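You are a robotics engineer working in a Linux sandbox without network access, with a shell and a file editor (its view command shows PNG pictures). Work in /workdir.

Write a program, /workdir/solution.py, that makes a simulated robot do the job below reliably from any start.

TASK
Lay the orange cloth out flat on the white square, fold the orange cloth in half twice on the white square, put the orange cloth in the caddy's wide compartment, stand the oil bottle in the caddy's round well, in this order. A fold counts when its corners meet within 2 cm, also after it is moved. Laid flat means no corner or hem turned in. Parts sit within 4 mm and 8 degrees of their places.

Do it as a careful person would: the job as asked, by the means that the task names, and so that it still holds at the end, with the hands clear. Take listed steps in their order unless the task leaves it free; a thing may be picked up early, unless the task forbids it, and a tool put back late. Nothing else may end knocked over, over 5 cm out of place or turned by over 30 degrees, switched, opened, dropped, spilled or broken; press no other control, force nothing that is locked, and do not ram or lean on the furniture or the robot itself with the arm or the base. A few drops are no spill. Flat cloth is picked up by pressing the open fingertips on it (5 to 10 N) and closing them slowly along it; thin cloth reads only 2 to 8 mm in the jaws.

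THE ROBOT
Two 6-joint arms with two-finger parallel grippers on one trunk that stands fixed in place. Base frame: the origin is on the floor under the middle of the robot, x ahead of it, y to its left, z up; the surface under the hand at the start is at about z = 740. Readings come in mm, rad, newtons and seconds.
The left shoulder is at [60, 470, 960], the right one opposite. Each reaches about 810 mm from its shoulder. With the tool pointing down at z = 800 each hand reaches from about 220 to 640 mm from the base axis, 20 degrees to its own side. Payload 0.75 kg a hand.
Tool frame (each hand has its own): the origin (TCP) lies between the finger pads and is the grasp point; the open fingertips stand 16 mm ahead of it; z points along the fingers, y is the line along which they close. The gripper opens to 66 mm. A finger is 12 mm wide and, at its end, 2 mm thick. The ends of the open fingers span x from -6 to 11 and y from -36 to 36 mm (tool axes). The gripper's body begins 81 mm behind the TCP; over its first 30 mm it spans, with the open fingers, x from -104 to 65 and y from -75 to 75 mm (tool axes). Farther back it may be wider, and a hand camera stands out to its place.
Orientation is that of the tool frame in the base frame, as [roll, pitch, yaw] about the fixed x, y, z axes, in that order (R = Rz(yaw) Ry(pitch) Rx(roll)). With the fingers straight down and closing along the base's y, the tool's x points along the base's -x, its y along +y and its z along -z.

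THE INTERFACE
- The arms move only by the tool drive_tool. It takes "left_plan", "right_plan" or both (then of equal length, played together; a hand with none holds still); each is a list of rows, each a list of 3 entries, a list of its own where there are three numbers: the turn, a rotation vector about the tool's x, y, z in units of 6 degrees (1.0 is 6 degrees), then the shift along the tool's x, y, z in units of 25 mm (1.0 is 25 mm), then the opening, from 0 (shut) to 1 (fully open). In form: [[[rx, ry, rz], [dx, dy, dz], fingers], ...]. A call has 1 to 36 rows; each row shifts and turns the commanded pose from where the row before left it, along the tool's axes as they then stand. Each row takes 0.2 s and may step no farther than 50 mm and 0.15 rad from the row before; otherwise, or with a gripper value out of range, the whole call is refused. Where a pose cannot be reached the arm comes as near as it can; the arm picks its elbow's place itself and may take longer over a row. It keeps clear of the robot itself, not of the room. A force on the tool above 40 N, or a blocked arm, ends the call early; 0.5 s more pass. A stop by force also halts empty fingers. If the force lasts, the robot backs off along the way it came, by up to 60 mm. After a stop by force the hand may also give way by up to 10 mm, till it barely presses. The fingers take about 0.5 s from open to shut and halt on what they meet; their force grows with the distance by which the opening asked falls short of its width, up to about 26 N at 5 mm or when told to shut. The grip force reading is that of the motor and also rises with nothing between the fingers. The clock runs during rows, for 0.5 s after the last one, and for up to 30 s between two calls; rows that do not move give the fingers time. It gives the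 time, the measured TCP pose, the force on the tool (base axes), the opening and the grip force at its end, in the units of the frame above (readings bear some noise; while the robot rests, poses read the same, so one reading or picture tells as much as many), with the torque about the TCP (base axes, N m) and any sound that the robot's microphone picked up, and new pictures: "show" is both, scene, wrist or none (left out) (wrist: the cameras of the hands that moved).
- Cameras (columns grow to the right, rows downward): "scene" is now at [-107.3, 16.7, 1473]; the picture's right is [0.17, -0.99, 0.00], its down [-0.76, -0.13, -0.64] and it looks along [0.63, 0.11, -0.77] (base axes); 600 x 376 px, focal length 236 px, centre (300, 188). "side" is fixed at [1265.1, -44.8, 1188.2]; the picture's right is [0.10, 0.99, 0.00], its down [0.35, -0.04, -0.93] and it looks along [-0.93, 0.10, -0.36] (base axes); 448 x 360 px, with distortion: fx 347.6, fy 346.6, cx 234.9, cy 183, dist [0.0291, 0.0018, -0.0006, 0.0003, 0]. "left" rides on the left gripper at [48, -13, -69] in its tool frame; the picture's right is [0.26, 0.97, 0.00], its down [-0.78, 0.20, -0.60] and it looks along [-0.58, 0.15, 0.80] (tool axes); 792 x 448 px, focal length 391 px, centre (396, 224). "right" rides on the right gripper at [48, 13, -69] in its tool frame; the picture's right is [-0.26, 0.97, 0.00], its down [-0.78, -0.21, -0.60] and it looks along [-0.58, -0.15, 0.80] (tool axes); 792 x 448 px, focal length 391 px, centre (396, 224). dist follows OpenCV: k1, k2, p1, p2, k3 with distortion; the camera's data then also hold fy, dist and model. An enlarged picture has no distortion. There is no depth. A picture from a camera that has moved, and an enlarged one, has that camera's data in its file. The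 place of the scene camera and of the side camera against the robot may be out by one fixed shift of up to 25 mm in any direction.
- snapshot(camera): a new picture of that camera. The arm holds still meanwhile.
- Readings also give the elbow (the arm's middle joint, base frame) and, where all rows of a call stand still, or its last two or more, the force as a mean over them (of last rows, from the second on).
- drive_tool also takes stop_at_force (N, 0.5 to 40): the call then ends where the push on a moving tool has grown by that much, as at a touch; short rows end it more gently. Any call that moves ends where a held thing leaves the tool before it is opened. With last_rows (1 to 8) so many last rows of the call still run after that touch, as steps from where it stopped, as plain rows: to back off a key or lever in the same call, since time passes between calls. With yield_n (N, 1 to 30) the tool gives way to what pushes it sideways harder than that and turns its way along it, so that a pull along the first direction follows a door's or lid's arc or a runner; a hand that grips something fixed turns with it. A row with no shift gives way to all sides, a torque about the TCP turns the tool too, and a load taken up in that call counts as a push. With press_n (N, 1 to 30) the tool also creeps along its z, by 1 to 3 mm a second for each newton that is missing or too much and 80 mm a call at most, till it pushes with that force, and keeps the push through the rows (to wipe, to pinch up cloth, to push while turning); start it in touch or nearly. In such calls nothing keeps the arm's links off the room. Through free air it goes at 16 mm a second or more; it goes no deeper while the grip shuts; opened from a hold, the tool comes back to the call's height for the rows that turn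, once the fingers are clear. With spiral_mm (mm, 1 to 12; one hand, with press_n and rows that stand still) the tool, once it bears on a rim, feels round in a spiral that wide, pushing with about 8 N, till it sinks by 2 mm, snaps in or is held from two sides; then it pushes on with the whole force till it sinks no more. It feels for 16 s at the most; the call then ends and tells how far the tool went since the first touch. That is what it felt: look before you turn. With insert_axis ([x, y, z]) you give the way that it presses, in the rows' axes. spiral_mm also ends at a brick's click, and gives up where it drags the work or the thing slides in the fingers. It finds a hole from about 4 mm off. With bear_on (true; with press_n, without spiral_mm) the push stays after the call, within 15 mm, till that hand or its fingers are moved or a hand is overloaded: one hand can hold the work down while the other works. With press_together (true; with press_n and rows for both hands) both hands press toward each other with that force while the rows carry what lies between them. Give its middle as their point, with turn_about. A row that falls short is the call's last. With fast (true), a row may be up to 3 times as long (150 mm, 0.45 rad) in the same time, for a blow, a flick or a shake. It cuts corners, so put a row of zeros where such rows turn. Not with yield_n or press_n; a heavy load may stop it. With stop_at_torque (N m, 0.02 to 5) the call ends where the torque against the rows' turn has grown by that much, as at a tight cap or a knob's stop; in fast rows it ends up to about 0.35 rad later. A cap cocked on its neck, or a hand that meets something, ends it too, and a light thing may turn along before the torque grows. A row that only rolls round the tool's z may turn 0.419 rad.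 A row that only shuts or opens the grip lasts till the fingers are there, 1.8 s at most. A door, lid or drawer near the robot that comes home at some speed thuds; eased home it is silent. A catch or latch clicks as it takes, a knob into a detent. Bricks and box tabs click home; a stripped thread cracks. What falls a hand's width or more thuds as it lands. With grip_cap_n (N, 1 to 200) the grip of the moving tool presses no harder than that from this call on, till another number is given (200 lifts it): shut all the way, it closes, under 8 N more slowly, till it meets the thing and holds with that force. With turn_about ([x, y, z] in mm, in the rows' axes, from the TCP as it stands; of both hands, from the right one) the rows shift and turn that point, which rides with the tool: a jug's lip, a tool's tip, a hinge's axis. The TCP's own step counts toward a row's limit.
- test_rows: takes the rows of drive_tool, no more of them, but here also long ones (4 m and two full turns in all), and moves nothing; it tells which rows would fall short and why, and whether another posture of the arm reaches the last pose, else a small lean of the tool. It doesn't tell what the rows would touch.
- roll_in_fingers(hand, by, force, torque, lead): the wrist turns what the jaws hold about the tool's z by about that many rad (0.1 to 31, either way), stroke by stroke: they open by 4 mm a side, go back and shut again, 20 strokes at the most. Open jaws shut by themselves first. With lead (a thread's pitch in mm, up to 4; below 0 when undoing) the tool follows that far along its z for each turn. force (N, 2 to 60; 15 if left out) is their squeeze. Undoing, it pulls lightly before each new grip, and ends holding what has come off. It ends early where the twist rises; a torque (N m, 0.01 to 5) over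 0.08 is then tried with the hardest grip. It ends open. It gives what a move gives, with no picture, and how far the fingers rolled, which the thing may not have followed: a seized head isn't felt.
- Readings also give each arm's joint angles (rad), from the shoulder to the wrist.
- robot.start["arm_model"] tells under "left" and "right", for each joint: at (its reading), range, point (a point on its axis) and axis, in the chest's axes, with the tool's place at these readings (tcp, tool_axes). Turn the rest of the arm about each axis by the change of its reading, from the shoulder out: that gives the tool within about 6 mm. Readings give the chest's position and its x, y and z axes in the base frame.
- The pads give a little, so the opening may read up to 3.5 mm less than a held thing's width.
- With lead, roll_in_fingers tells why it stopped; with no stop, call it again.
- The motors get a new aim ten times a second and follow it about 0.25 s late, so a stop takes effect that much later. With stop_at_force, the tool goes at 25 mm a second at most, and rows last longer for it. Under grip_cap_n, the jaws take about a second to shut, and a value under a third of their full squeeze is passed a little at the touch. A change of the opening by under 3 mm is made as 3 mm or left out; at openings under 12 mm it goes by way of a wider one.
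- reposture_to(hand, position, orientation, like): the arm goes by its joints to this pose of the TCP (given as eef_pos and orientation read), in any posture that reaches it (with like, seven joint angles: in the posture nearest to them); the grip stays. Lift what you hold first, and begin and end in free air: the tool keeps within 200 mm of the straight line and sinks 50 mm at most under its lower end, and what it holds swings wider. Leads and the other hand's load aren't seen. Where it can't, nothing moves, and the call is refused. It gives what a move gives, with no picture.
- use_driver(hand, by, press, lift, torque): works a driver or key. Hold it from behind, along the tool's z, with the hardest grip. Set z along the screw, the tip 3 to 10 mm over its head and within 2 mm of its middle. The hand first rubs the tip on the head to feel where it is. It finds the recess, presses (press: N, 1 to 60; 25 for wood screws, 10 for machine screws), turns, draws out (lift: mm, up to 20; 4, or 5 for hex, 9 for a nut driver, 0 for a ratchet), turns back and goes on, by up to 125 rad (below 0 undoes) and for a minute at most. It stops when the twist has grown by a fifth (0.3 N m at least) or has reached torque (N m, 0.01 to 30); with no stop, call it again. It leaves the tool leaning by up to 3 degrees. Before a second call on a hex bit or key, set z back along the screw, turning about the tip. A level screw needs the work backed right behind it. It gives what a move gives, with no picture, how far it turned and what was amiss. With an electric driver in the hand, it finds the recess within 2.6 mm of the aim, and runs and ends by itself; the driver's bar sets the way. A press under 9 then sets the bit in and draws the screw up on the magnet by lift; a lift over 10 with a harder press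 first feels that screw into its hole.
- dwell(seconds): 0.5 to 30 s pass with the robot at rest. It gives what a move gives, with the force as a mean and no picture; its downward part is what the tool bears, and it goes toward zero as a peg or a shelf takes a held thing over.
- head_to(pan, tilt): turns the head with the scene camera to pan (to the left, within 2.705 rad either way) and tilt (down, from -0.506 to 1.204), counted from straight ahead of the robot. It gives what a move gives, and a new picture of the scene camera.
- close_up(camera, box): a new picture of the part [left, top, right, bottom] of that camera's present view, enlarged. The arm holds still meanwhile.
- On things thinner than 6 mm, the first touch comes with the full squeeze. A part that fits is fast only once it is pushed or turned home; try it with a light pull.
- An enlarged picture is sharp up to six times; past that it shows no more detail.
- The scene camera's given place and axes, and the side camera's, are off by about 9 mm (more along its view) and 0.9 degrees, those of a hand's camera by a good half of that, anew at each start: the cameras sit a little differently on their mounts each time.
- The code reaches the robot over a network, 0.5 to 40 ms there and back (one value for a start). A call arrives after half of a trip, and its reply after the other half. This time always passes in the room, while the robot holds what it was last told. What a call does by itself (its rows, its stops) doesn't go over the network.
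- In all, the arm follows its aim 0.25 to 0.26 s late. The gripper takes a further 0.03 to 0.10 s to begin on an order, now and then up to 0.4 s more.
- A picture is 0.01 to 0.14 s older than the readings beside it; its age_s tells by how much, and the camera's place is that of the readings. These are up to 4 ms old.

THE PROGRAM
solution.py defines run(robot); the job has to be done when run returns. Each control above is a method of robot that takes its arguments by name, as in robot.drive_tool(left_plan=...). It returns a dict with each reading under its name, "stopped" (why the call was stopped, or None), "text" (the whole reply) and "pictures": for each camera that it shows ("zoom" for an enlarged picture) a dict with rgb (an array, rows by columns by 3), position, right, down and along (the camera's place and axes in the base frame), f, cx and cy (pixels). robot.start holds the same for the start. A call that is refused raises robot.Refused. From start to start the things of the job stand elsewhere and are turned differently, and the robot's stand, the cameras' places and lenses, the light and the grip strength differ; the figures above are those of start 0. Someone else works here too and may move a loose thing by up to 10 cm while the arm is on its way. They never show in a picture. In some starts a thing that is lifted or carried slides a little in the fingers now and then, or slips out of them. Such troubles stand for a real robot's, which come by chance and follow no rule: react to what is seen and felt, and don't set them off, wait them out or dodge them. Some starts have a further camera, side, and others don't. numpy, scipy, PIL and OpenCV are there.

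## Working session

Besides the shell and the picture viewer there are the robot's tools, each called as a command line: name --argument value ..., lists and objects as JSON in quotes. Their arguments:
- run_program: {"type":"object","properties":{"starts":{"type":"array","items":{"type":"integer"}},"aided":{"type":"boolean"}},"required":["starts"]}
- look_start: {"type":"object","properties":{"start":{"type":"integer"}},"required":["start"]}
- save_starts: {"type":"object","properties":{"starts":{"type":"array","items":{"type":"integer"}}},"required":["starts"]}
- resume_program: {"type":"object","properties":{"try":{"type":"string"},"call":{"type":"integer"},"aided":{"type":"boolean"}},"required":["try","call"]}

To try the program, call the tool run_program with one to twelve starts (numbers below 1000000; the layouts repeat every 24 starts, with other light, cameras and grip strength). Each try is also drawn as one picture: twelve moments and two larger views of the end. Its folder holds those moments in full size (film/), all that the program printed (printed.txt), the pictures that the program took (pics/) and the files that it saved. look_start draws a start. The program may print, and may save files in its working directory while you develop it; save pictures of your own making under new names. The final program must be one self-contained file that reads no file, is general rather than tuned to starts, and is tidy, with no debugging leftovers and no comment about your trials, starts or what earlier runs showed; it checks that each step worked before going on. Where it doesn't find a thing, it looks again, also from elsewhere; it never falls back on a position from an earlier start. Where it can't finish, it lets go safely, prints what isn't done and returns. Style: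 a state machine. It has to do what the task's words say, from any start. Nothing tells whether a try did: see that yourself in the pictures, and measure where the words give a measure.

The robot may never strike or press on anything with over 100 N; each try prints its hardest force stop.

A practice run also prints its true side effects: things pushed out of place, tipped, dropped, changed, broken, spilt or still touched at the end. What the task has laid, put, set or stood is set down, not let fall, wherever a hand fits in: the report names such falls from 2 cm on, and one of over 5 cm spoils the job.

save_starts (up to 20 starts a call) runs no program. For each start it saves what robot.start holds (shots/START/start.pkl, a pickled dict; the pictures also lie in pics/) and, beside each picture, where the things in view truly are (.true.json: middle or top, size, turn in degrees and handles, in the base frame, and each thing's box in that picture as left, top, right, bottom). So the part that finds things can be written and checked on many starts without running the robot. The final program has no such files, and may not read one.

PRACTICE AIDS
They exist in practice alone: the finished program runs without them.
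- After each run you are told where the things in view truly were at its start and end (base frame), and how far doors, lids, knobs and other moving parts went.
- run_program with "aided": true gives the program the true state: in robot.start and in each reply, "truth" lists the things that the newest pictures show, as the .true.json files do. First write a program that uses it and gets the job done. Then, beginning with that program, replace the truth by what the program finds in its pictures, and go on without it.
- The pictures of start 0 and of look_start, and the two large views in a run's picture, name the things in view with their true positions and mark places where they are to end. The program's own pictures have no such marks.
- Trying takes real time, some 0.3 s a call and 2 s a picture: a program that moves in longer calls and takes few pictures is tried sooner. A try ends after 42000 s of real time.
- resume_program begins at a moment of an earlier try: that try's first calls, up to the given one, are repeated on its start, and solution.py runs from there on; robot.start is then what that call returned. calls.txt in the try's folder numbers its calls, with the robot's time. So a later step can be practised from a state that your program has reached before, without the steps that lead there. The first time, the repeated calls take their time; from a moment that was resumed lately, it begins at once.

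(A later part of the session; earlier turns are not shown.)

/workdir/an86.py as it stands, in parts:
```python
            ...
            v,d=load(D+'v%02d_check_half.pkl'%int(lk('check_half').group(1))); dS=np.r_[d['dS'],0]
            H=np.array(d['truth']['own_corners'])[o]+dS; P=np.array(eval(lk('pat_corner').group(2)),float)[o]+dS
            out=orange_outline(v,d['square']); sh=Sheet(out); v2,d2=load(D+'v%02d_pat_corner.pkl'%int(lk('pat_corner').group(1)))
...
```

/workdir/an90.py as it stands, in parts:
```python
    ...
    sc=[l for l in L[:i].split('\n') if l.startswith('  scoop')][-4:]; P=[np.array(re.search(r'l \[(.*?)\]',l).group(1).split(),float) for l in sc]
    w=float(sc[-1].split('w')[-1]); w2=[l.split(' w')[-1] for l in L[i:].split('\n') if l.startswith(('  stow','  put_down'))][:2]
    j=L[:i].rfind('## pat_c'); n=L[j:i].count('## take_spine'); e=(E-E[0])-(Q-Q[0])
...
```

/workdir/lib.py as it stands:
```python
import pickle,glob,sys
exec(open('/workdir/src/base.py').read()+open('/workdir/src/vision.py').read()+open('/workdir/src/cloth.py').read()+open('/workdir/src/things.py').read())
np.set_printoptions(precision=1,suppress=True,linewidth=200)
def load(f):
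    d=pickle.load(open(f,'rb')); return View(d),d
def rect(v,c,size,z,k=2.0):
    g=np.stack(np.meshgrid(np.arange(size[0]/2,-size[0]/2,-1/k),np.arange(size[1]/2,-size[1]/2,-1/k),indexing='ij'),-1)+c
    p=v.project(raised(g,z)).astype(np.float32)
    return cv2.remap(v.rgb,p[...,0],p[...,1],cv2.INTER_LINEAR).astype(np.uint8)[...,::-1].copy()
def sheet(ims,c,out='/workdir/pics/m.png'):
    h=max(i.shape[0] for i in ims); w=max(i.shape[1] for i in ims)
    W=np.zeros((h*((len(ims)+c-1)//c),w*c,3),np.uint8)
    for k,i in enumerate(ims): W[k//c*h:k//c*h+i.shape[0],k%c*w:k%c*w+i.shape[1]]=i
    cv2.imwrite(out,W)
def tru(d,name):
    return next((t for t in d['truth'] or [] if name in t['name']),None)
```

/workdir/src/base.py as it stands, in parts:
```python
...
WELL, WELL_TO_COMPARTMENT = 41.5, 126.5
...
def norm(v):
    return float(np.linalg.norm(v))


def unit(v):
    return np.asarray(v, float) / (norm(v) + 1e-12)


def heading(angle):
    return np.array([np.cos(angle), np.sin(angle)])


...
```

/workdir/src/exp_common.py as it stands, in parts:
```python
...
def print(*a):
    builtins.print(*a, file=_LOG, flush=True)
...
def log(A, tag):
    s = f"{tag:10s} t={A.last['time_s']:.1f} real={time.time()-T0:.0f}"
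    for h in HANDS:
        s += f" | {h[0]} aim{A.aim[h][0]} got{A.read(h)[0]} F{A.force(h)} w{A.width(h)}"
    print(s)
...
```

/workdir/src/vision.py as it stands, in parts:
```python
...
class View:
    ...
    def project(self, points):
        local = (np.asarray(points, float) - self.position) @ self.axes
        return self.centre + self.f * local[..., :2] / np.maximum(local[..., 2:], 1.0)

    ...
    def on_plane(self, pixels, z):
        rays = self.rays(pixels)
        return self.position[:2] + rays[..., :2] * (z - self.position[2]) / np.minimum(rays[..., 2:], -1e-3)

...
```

```bash
cd /workdir && sed -i "s/^    w=float(sc/    if len(sc)<4: continue\n    w=float(sc/" an90.py && python3 an90.py 057 060 061 062 063 064; sed -n '/^class Arms/,$p' src/base.py
```

```text
057/36 n6 top15 depth 13 rise  7 w 3.9>3.8 d0  -9 lift [16 16 16 15] end [-4 -4 -8] x [0 2 1]
057/24 n1 top21 depth 12 rise 10 w 4.0>4.0 d0 -17 lift [11 10 10 10] end [-3 -2 -6] x [-2 -1 -2]
057/26 n1 top24 depth 10 rise  9 w 4.9>4.9 d0 -12 lift [9 9 9 8] end [-2  0 -5] x [-2  0 -2]
057/28 n3 top22 depth 11 rise 10 w 3.6>3.4 d0  -8 lift [10  9 10 10] end [-1 -1 -5] x [ 2  2 -2]
061/68 n1 top24 depth 13 rise  9 w 4.7>4.7 d0 -27 lift [10 10 10  9] end [-2  1 -4] x [2 1 0]
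063/83 n2 top30 depth 20 rise  6 w 6.9>3.1 d0  -9 lift [5 5 5 5] end [-3  0 -4] x [-2  1  1]
064/72 n1 top21 depth 21 rise  8 w 6.1>3.8 d0   0 lift [-1 -1 -1 -1] end [-3 -5 -4] x [2 2 1]
057/25 n1 top18 depth 14 rise  9 w 4.0>4.0 d0  -6 lift [8 8 8 8] end [-2  0 -3] x [ 1 -1 -4]
063/72 n1 top22 depth 19 rise  9 w 5.1>5.1 d0 -13 lift [4 3 3 2] end [-2  2 -3] x [-1  0 -1]
063/77 n1 top20 depth 19 rise  9 w 3.9>3.9 d0  -1 lift [9 9 8 9] end [-2 -2 -3] x [-1  0 -2]
057/37 n1 top22 depth  7 rise  7 w 5.4>5.1 d0 -12 lift [8 8 8 8] end [ 0  2 -2] x [ 1  2 -1]
062/77 n1 top22 depth 21 rise  9 w 5.5>5.5 d0  -7 lift [2 2 2 1] end [ 1  2 -2] x [ 0  2 -1]
060/55 n4 top17 depth 12 rise  5 w 3.7>3.4 d0   6 lift [15 15 15 14] end [ 2  0 -1] x [ 0 -1 -1]
061/64 n1 top19 depth 12 rise  9 w 3.6>3.6 d0   0 lift [12 12 11 12] end [-1 -2 -1] x [2 3 2]
057/27 n3 top13 depth 13 rise  7 w 5.1>4.7 d0  -7 lift [12 12 13 12] end [-2  2  0] x [-1  1  0]
061/61 n1 top16 depth 11 rise  9 w 3.7>3.4 d0  -3 lift [6 7 7 7] end [0 0 0] x [-1  1  0]
061/69 n1 top20 depth 12 rise  8 w 3.9>3.7 d0 -10 lift [11 11 11 11] end [-2  2  0] x [-1  1  1]
062/73 n2 top21 depth 22 rise  7 w 4.1>4.1 d0 -12 lift [ 9  9  9 10] end [-1  2  0] x [-1 -1 -5]
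064/77 n2 top21 depth 15 rise  8 w 5.1>5.1 d0 -10 lift [12 12 13 12] end [-1  3  0] x [-2  0 -4]
064/78 n1 top24 depth 19 rise  7 w 9.4>3.6 d0   9 lift [9 9 9 8] end [ 0 -8  0] x [3 3 4]
057/32 n1 top17 depth 12 rise  9 w 4.9>4.6 d0   1 lift [12 12 12 12] end [-1 -2  1] x [0 0 1]
057/45 n4 top23 depth 13 rise  5 w 3.5>3.5 d0  -6 lift [23 24 24 23] end [10  5  1] x [-4 -5 -6]
063/76 n2 top21 depth 19 rise  7 w 4.8>4.6 d0  -5 lift [6 7 7 7] end [0 3 1] x [-2  0 -3]
061/67 n1 top25 depth  7 rise  7 w 4.0>3.6 d0   4 lift [13 13 13 14] end [ 2 -2  2] x [ 2  0 -1]
063/81 n2 top21 depth 22 rise  6 w 4.5>4.2 d0  -9 lift [10 10 11 10] end [0 4 2] x [ 0  1 -3]
061/66 n3 top22 depth  9 rise  6 w 3.5>3.2 d0 -27 lift [13 13 13 13] end [3 5 3] x [2 3 2]
063/75 n1 top22 depth 18 rise 10 w 4.1>4.1 d0  -8 lift [6 7 7 8] end [1 5 3] x [ 0 -3 -4]
057/34 n1 top15 depth  9 rise  8 w 9.2>9.2 d0  -2 lift [9 9 9 8] end [ 0 -4  4] x [0 0 5]
061/65 n1 top23 depth 12 rise  9 w 4.9>4.7 d0  -7 lift [12 12 12 13] end [-2  1  4] x [-1  1  2]
064/74 n4 top20 depth 20 rise  3 w 4.3>4.2 d0  -9 lift [15 15 16 15] end [1 7 4] x [-1  1 -2]
062/75 n2 top19 depth 23 rise  7 w 4.3>4.3 d0  -3 lift [10  9 10  9] end [1 5 5] x [2 2 2]
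064/79 n1 top16 depth 16 rise  6 w 6.1>4.2 d0  15 lift [4 4 4 5] end [ 1 -1  5] x [0 0 0]
064/81 n6 top18 depth 24 rise  0 w 2.9>2.9 d0  -4 lift [22 22 22 25] end [-1  5  5] x [ 0  0 -2]
062/79 n1 top18 depth 14 rise  9 w 5.4>5.1 d0   0 lift [10 10 10 10] end [-1  5  6] x [0 3 1]
064/83 n4 top20 depth 21 rise  2 w 7.3>7.0 d0 -10 lift [10 10 10 12] end [-1  3  7] x [-1  0  2]
063/74 n3 top22 depth 16 rise  9 w 4.7>4.5 d0 -15 lift [10 10 11 14] end [-2  5  9] x [-2 -1  3]
063/82 n4 top21 depth 22 rise  2 w 3.1>3.1 d0 -12 lift [ 7  7  7 11] end [2 7 9] x [0 3 4]
063/79 n1 top26 depth 21 rise 10 w 3.5>3.2 d0  26 lift [11 10 12 16] end [ 3  3 10] x [1 1 2]
060/59 n4 top20 depth 12 rise  5 w 4.0>3.4 d0 -21 lift [12 12 12 15] end [-4  4 11] x [-2  3  8]
057/47 n1 top18 depth  9 rise  6 w 4.0>3.8 d0   0 lift [15 15 15 18] end [ 1 10 12] x [ 0  8 10]
064/73 n4 top17 depth 20 rise  1 w 4.3>4.3 d0  -7 lift [19 19 20 20] end [12 17 12] x [ 1  2 -1]
064/75 n1 top21 depth 23 rise  7 w11.0>8.6 d0   3 lift [6 6 6 7] end [ 3 11 13] x [1 4 1]
063/78 n1 top15 depth 20 rise 11 w 5.4>5.0 d0  -4 lift [6 6 6 6] end [14 16 17] x [-15 -12 -14]
061/63 n1 top18 depth  8 rise  7 w 3.8>3.8 d0   1 lift [11 11 12 11] end [14 15 18] x [-15 -13 -13]
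064/76 n1 top22 depth 22 rise 11 w 8.4>8.6 d0  -9 lift [ 1  1  1 13] end [-3  2 19] x [-1 -2  5]
063/73 n1 top18 depth 20 rise  9 w 3.4>3.2 d0  -1 lift [-2 -1 -1 -2] end [18 20 20] x [-11  -9 -12]
062/83 n4 top22 depth 25 rise  5 w 3.4>3.3 d0  -4 lift [-1  1  0 -1] end [38 40 38] x [-45 -44 -46]
061/62 n1 top20 depth 10 rise  8 w 3.8>3.8 d0  -8 lift [ 5  7 11 12] end [34 48 48] x [-23 -24 -25]
064/80 n1 top18 depth 22 rise  6 w 6.3>3.3 d0  -2 lift [3 3 3 6] end [ 3  5 85] x [2 1 4]
class Arms:
    """Drives both hands to true poses, allowing for the joints' offsets, sag and friction."""

    def __init__(self, robot):
        self.robot = robot
        self.last = robot.start
        self.offsets = {hand: np.zeros(6) for hand in HANDS}
        self.trend = {hand: np.zeros(6) for hand in HANDS}
        self.opening = {hand: self.width(hand) if self.width(hand) > 12 else 0.0 for hand in HANDS}
        self.sent, self.aims, self.unsure = {}, {}, set()
        for hand in HANDS:
            self.take_over(hand)

    def take_over(self, hand):
        """Rows are relative to the robot's own command; this makes that command known, as after a stop."""
        tip, axes = self.pose(hand)
        self.trend[hand] = np.zeros(6)
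        for retreat in (0.0, 20.0):
            self.aims[hand] = tip + retreat * unit(SHOULDER[hand] - tip), axes
            self.sent[hand] = sent_tip, sent_axes = self.command(hand, self.aims[hand], self.trend[hand], 0.0)
            try:
                self.last = self.robot.reposture_to(
                    hand=hand, position=(sent_tip - TCP_TO_TIP * sent_axes[:, 2]).tolist(),
                    orientation=Rotation.from_matrix(sent_axes).as_euler("xyz").tolist(), like=self.last[hand + "_joint angles"])
                self.unsure.discard(hand)
                return
            except self.robot.Refused:
                continue
        self.sent[hand], self.aims[hand] = self.reading(hand), self.pose(hand)
        self.unsure.add(hand)

    def command(self, hand, pose, trend, push):
        """What the robot has to be told for the tool to come to rest in this true pose."""
        lines = joint_lines(hand, *pose)
        return displaced(lines, -self.offsets[hand] - joint_lag(lines, *pose, trend, push), *pose)

    def reading(self, hand):
        axes = Rotation.from_euler("xyz", self.last[hand + "_orientation"]).as_matrix()
        return np.array(self.last[hand + "_eef_pos"]) + TCP_TO_TIP * axes[:, 2], axes

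    def pose(self, hand):
        reading = self.reading(hand)
        return displaced(joint_lines(hand, *reading), self.offsets[hand], *reading)

    def aim(self, hand):
        return self.aims[hand]

    def miss(self, hand):
        return self.pose(hand)[0] - self.aims[hand][0]

    def width(self, hand):
        return self.last[hand + "_grip_width"]

    def rows(self, hand, track):
        """The rows for a track, the command and trend that they end with, and whether they fell behind."""
        rows, behind = [], False
        (tip, axes), before, trend = self.sent[hand], self.aims[hand], self.trend[hand]
        for *wanted, opening, push in track:
            lines = joint_lines(hand, *wanted)
            trend = np.clip(trend + joint_turns(lines, before, wanted) / REVERSAL, -1, 1)
            if push:
                trend[1:3] = np.sign(levers(lines, wanted[0])[1:3])
            new_tip, new_axes = self.command(hand, wanted, trend, push)
            shift = axes.T @ (new_tip - TCP_TO_TIP * new_axes[:, 2] - tip + TCP_TO_TIP * axes[:, 2])
            turn = Rotation.from_matrix(axes.T @ new_axes).as_rotvec()
            behind = norm(shift) > 50.0 or norm(turn) > 0.152
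            shift = shift * min(1.0, 49.5 / (norm(shift) + 1e-9)) * (norm(shift) > 0.02)
            turn = turn * min(1.0, 0.148 / (norm(turn) + 1e-9)) * (norm(turn) > 1e-4)
            rows.append([(np.degrees(turn) / 6).tolist(), (shift / 25).tolist(),
                         float(np.clip(opening / FULL_OPEN, 0, 1))])
            new_axes = axes @ spin(turn)
            tip, axes = tip + axes @ shift + TCP_TO_TIP * (new_axes[:, 2] - axes[:, 2]), new_axes
            before = wanted
        return rows, (tip, axes), trend, behind

    def play(self, tracks, through_slips=True, **options):
        """Plays a (tip, axes, opening, downward push) for each row and hand. False if something cut it short.

        Thin cloth that settles in the jaws reads like a slip, so the caller checks whether it is really gone.
        """
        count = len(next(iter(tracks.values())))
        first, spare = 0, 3
        while first < count:
            plans = {hand: self.rows(hand, track[first:first + 36]) for hand, track in tracks.items()}
            if spare and count - first < 36 and any(plan[3] for plan in plans.values()):
                tracks = {hand: track + track[-1:] for hand, track in tracks.items()}
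                count, spare = count + 1, spare - 1
                continue
            self.last = self.robot.drive_tool(**{hand + "_plan": plans[hand][0] for hand in plans}, **options)
            stopped = self.last["stopped"] or ""
            cut = bool(stopped) or "out of reach" in self.last["text"]
            for hand, (rows, end, trend, _) in plans.items():
                self.sent[hand], self.trend[hand], self.opening[hand] = end, trend, rows[-1][2] * FULL_OPEN
                self.aims[hand] = tracks[hand][first + len(rows) - 1][:2]
            for hand in HANDS if cut else ():
                self.take_over(hand)
            slip = re.search(r"row (\d+).*left the tool", stopped)
            if cut and not (slip and through_slips):
                return False
            first += int(slip.group(1)) if slip else 36
        return True

    def move(self, paths, speed=220.0, push=0.0, go_round=True, **options):
        """Moves hands together through equally many waypoints (tip, axes, opening); None keeps a value."""
        now = {hand: (*self.aim(hand), self.opening[hand]) for hand in paths}
        tracks = {hand: [] for hand in paths}
        for points in zip(*paths.values()):
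            goals, turns, count = {}, {}, 1.0
            for hand, point in zip(paths, points):
                tip, axes, opening = (old if new is None else new
                                      for old, new in zip(now[hand], (*point, None, None)))
                tip = tip - unit(tip - SHOULDER[hand]) * max(0.0, norm(tip - SHOULDER[hand]) - TIP_REACH)
                turns[hand] = swing, twist = swing_and_twist(hand, now[hand][:2], (tip, within_reach(hand, tip, axes)), go_round)
                goals[hand] = tip, spin(swing) @ now[hand][1] @ spin(twist * UP), opening
                count = max(count, norm(tip - now[hand][0]) / (0.2 * speed), norm(np.append(*turns[hand])) / 0.135)
            for share in np.linspace(0, 1, int(np.ceil(count - 1e-6)) + 1)[1:]:
                for hand in paths:
                    tip = now[hand][0] + share * (goals[hand][0] - now[hand][0])
                    swing, twist = turns[hand]
                    axes = within_reach(hand, tip, spin(share * swing) @ now[hand][1] @ spin(share * twist * UP))
                    opening = goals[hand][2]
                    if opening > 12:
                        opening = max(12.0, now[hand][2] + share * (opening - now[hand][2]))
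                    tracks[hand].append((tip, axes, opening, push))
            now = goals
        return self.play(tracks, **options)

    def rest(self, hands, rows=1, **options):
        return self.play({hand: [(*self.aim(hand), self.opening[hand], 0.0)] * rows for hand in hands}, **options)
```

```bash
cd /workdir && cat > an91.py <<'E'
# every scoop: depth, rise, width
import re,glob,sys,numpy as np
for r in sys.argv[1:]:
  for D in sorted(glob.glob(f'runs/{r}_start*/')):
    L=open(D+'log.txt').read(); out=[]
    for part in L.split('## take_spine')[1:]:
        part=part.split('##')[0]; sc=[l for l in part.split('\n') if l.startswith('  scoop')]
        if len(sc)<4: continue
        P=[np.array(re.search(r'l \[(.*?)\]',l).group(1).split(),float) for l in sc]; top=re.search(r', (\d+)\.0\) real',part)
        out.append('(%d,%d)%s z%d'%(P[0][1]-P[1][1]-14,P[2][2]-P[1][2],sc[-1].split('w')[-1],P[1][2]-740))
    if out: print(r,D[14:-1],'top',top and int(top.group(1))-740,' '.join(out))
E
python3 an91.py 062 063 064
```

```text
062 73 top 21 (18,8)8.1 z17 (22,7)4.1 z18
062 75 top 19 (20,9)2.9 z17 (23,7)4.3 z16
062 77 top 22 (21,9)5.5 z18
062 79 top 18 (14,9)5.4 z17
062 83 top 22 (19,9)2.2 z18 (23,7)2.9 z19 (16,8)2.1 z19 (25,5)3.4 z18
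063 72 top 22 (19,9)5.1 z17
063 73 top 18 (20,9)3.4 z17
063 74 top 22 (20,10)3.0 z16 (23,7)3.1 z17 (16,9)4.7 z17
063 75 top 22 (18,10)4.1 z16
063 76 top 21 (19,9)3.0 z16 (19,7)4.8 z16
063 77 top 20 (19,9)3.9 z18
063 78 top 15 (20,11)5.4 z18
063 79 top 26 (21,10)3.5 z16
063 81 top 21 (20,9)2.2 z17 (22,6)4.5 z17
063 82 top 21 (16,7)1.7 z16 (18,5)3.1 z16 (12,7)2.8 z16 (22,2)3.1 z15
063 83 top 30 (17,7)8.8 z17 (20,6)6.9 z17
064 72 top 21 (21,8)6.1 z17
064 73 top 17 (22,7)2.7 z18 (20,7)4.2 z18 (25,5)2.7 z18 (20,1)4.3 z17
064 74 top 20 (22,7)3.1 z16 (20,7)4.2 z16 (25,5)4.2 z17 (20,3)4.3 z15
064 75 top 21 (23,7)11.0 z17
064 76 top 22 (22,11)8.4 z16
064 77 top 21 (24,8)3.5 z17 (15,8)5.1 z17
064 78 top 24 (19,7)9.4 z17
064 79 top 16 (16,6)6.1 z17
064 80 top 18 (22,6)6.3 z16
064 81 top 18 (22,6)3.5 z15 (15,7)3.2 z15 (24,4)2.9 z16 (22,2)3.2 z14 (22,1)2.9 z13 (24,0)2.9 z12
064 83 top 20 (21,9)3.1 z16 (21,8)3.1 z17 (26,4)4.0 z17 (21,2)7.3 z16
```

```bash
cd /workdir && cat > an92.py <<'E'
from lib import *
R=pickle.load(open('fans.pkl','rb')); sp=lambda C:np.linalg.norm(C[:,None]-C[None],axis=-1).max()
rows=[]
for r in R:
    cs=r['cs']; h,re_=r['hand'][:2],r['rend'][:2]; al=unit(re_-h); long=norm(re_-h)>282; fl=np.clip((cs[1]-cs[0])@al,-4.5,5.5)
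    da,dx=-0.1-5.5*long+1.2*fl,1.2+2.5*long-fl
    d=.85*np.array([dx+.24*da,-da,0]); Q=r['Q'].copy(); Q[2:]+=d
    rows.append((r['n'],sp(r['Q']),sp(Q),long,fl))
for v in ('060','061','062','063','064'):
    A=np.array([r[1:3] for r in rows if r[0][:3]==v]); print(v,len(A),(A<=20).mean(0).round(2),(A<=17).mean(0).round(2),' '.join('%d>%d'%tuple(a) for a in A))
E
python3 an92.py
```

```text
060 10 [0.8 0.8] [0.7 0.6] 12>12 14>14 16>19 15>13 111>110 15>11 18>18 11>13 7>8 27>27
061 24 [0.6 0.6] [0.5 0.6] 10>8 25>24 19>13 14>14 13>14 17>15 61>59 7>6 25>25 25>21 13>14 45>45 13>13 12>12 28>28 12>10 9>9 27>27 14>12 16>15 16>14 39>37 14>13 41>35
062 14 [0.5 0.5] [0.4 0.4] 36>34 14>13 18>17 13>6 9>9 15>14 27>25 19>17 10>8 33>31 52>51 30>24 27>26 62>62
063 14 [0.6 0.6] [0.5 0.6] 15>13 30>28 16>15 14>15 11>11 8>7 22>22 25>20 27>27 32>32 18>15 19>12 14>16 10>9
064 14 [0.7 0.8] [0.4 0.8] 7>7 20>13 13>9 11>11 18>13 11>11 17>15 19>20 17>15 18>12 14>10 21>21 20>20 24>16
```

```bash
cd /workdir && cat src/things.py | sed -n 1,70p; grep -n "def warmth" -A6 src/*.py | head -12; sed -n '/^class Eyes/,/def calibrate/p' src/vision.py
```

```text
# ---------------------------------------------------------------- the caddy and the bottle

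def arc(radius, z, middle, width, count=16):
    angles = middle + np.linspace(-width / 2, width / 2, count, endpoint=width < 6)
    return raised(radius * heading(angles).T, z)


def edge_contrast(view, image, edge, places, gap):
    """For each place, how much higher the image is inside each point of edge(gap) than outside it."""
    inner, outer = (sample(image, view.project(raised(places, 0.0)[..., None, :] + edge(d))) for d in (-gap, gap))
    return inner - outer


def best_place(score, around, reach):
    """The place within reach where score(places, gap) peaks, searched ever finer, and its score."""
    peak = 0.0
    for step, gap in ((2.5, 3.0), (0.7, 1.6), (0.2, 0.9)):
        marks = np.arange(-reach, reach + step / 2, step)
        places = around + np.stack(np.meshgrid(marks, marks), -1).reshape(-1, 2)
        scores = score(places, gap)
        around, reach, peak = places[np.argmax(scores)], 2 * step, max(peak, scores.max())
    return around, peak


def find_well(view, around, reach):
    """The middle of the well's rim: a round hole, darker than the wood all round it."""
    rgb = cv2.GaussianBlur(view.rgb, (0, 0), 0.8)
    dark = -np.log(rgb[..., 1] + 10)

    def score(places, gap):
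        contrast = edge_contrast(view, dark, lambda d: arc(WELL / 2 + d, CADDY_TOP, 0.0, 2 * np.pi, 24), places, gap)
        return np.clip(contrast, -0.5, 0.5).mean(1) if gap > 2 else np.clip(contrast, -0.5, 0.9).mean(1)

    place, peak = best_place(score, around, reach)
    return place if peak > 0.33 else None


def caddy_yaw(view, well):
    """The heading from the compartment to the well, from the compartment's rim."""
    light = np.log(cv2.GaussianBlur(view.rgb[..., 1], (0, 0), 0.8) + 10)
    along = np.linspace(-0.45, 0.45, 30)

    def contrast(yaw):
        total = 0.0
        for middle, outward in (((COMPARTMENT[0] / 2, 0), (1, 0)), ((0, COMPARTMENT[1] / 2), (0, 1)),
                                ((0, -COMPARTMENT[1] / 2), (0, -1))):
            edge = np.add(middle, along[:, None] * turned(outward, np.pi / 2) * COMPARTMENT) - [WELL_TO_COMPARTMENT, 0]
            inner, outer = (sample(light, view.project(raised(well + turned(edge + d * np.array(outward), yaw), CADDY_TOP)))
                            for d in (-2.5, 2.5))
            total += np.clip(outer - inner, -0.3, 0.3).mean()
        return total

    yaws = np.arange(-0.8, 0.8, 0.01)
    return float(yaws[np.argmax(ndimage.uniform_filter1d([contrast(yaw) for yaw in yaws], 3))])


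def covered_floor(view, well, yaw):
    """The middles of those ninths of the compartment's central part that are redder than the caddy's wood."""
    logs = np.log(cv2.GaussianBlur(view.rgb, (0, 0), 0.8) + 6)
    red = logs[..., 0] - logs[..., 1]

    def redness(offset, size, z):
        return np.median(red[view.region(raised(rectangle(well + turned(offset, yaw), size, yaw), z))])

    wood = redness([0.0, -60.0], (36.0, 60.0), CADDY_TOP)
    offsets = [(ahead - WELL_TO_COMPARTMENT, left) for ahead in (-36.0, 0.0, 36.0) for left in (-36.0, 0.0, 36.0)]
    return [well + turned(offset, yaw) for offset in offsets if redness(offset, 36.0, CADDY_FLOOR + 5) > wood + 0.06]

src/vision.py:56:def warmth(rgb):
src/vision.py-57-    return (rgb[..., 0] - rgb[..., 2]) / (rgb[..., 0] + rgb[..., 2] + 6.0)
src/vision.py-58-
src/vision.py-59-
src/vision.py-60-def square_rim(view, middle, slack=90.0, z=TABLE):
src/vision.py-61-    """Pixels on the border between the white square and the wood."""
src/vision.py-62-    rgb = cv2.GaussianBlur(view.rgb, (0, 0), 1.0)
class Eyes:
    """Takes pictures and gives them the true places of their cameras."""

    CAMERA_SPREAD = np.array([12.0, 12.0, 16.0, 0.015, 0.015, 0.015])
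    ARM_SPREAD = np.array([0.02, 0.008, 0.008, 0.06, 0.03, 0.05, 5.0, 5.0, 5.0, 0.01, 0.01, 0.01])

    def __init__(self, robot, arms):
        self.robot, self.arms = robot, arms
        self.whole = None
        self.mount = {hand: np.zeros(6) for hand in HANDS}

    def turn_head(self, pan, tilt):
        self.arms.last = self.robot.head_to(pan=pan, tilt=tilt)
        self.whole = View(self.arms.last["pictures"]["scene"])

    def close_up(self, camera, whole, points):
        """The part of a camera's view that takes in these points, enlarged."""
        pixels = whole.project(points)
        low = np.clip(np.floor(pixels.min(0)), 0, whole.size - 20)
        high = np.clip(np.ceil(pixels.max(0)), low + 20, whole.size)
        reply = self.robot.close_up(camera=camera, box=[int(v) for v in (*low, *high)])
        return View(reply["pictures"]["zoom"]).placed(whole.position, whole.axes)

    def scene(self, points):
        return self.close_up("scene", self.whole, points)

    def raw_wrist(self, hand):
        """The hand's picture of the last call, with the camera's place in the tool frame and the read pose."""
        view = View(self.arms.last["pictures"][hand])
        tip, axes = self.arms.reading(hand)
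        local = view.placed(axes.T @ (view.position - tip), axes.T @ view.axes)
        return local, (tip, axes), joint_lines(hand, tip, axes)

    @staticmethod
    def mounted(local, mount):
        return local.placed(local.position + mount[:3], spin(mount[3:]) @ local.axes)

    def true_wrist(self, shot, errors):
        local, pose, lines = shot
        local = self.mounted(local, errors[6:])
        tip, axes = displaced(lines, errors[:6], *pose)
        return local.placed(tip + axes @ local.position, axes @ local.axes)

    def wrist(self, hand):
        return self.true_wrist(self.raw_wrist(hand), np.concatenate([self.arms.offsets[hand], self.mount[hand]]))

    def calibrate(self, middle, scene, shots):
```

```bash
cd /workdir && cat > an93.py <<'E'
from lib import *
ims=[]
for f in sorted(glob.glob('runs/06[234]_start*/v*_caddy_w0.pkl')):
    v,d=load(f); C=np.array(d['truth']['own_corners'])+np.r_[d['dS'],0]
    M=d['well']-WELL_TO_COMPARTMENT*heading(d['caddy_yaw']); c=M+[62,-55]
    im=rect(v,c,(80,100),752,2.0).astype(float); lg=np.log(im+6)
    red=lg[...,2]-lg[...,1]; yel=lg[...,2]-lg[...,0]
    a=np.ascontiguousarray(np.clip(im*200/np.percentile(im,90),0,255).astype(np.uint8))
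    for p in C:
        g=v.on_plane(v.project(p),752); cv2.circle(a,(int((c[1]+50-g[1])*2),int((c[0]+40-g[0])*2)),2,(255,0,0),-1)
    cv2.putText(a,f[5:8]+'/'+f[14:16]+' %d'%max(norm(a-b) for a in C for b in C),(2,14),0,.5,(255,0,0),1)
    n=lambda x:cv2.applyColorMap(np.clip(x/np.median(x[90:150,10:70])*200,0,255).astype(np.uint8),cv2.COLORMAP_TURBO)
    ims.append(np.hstack([a,n(red)]))
sheet(ims,5); print(len(ims))
E
python3 an93.py
```

```text
27
```

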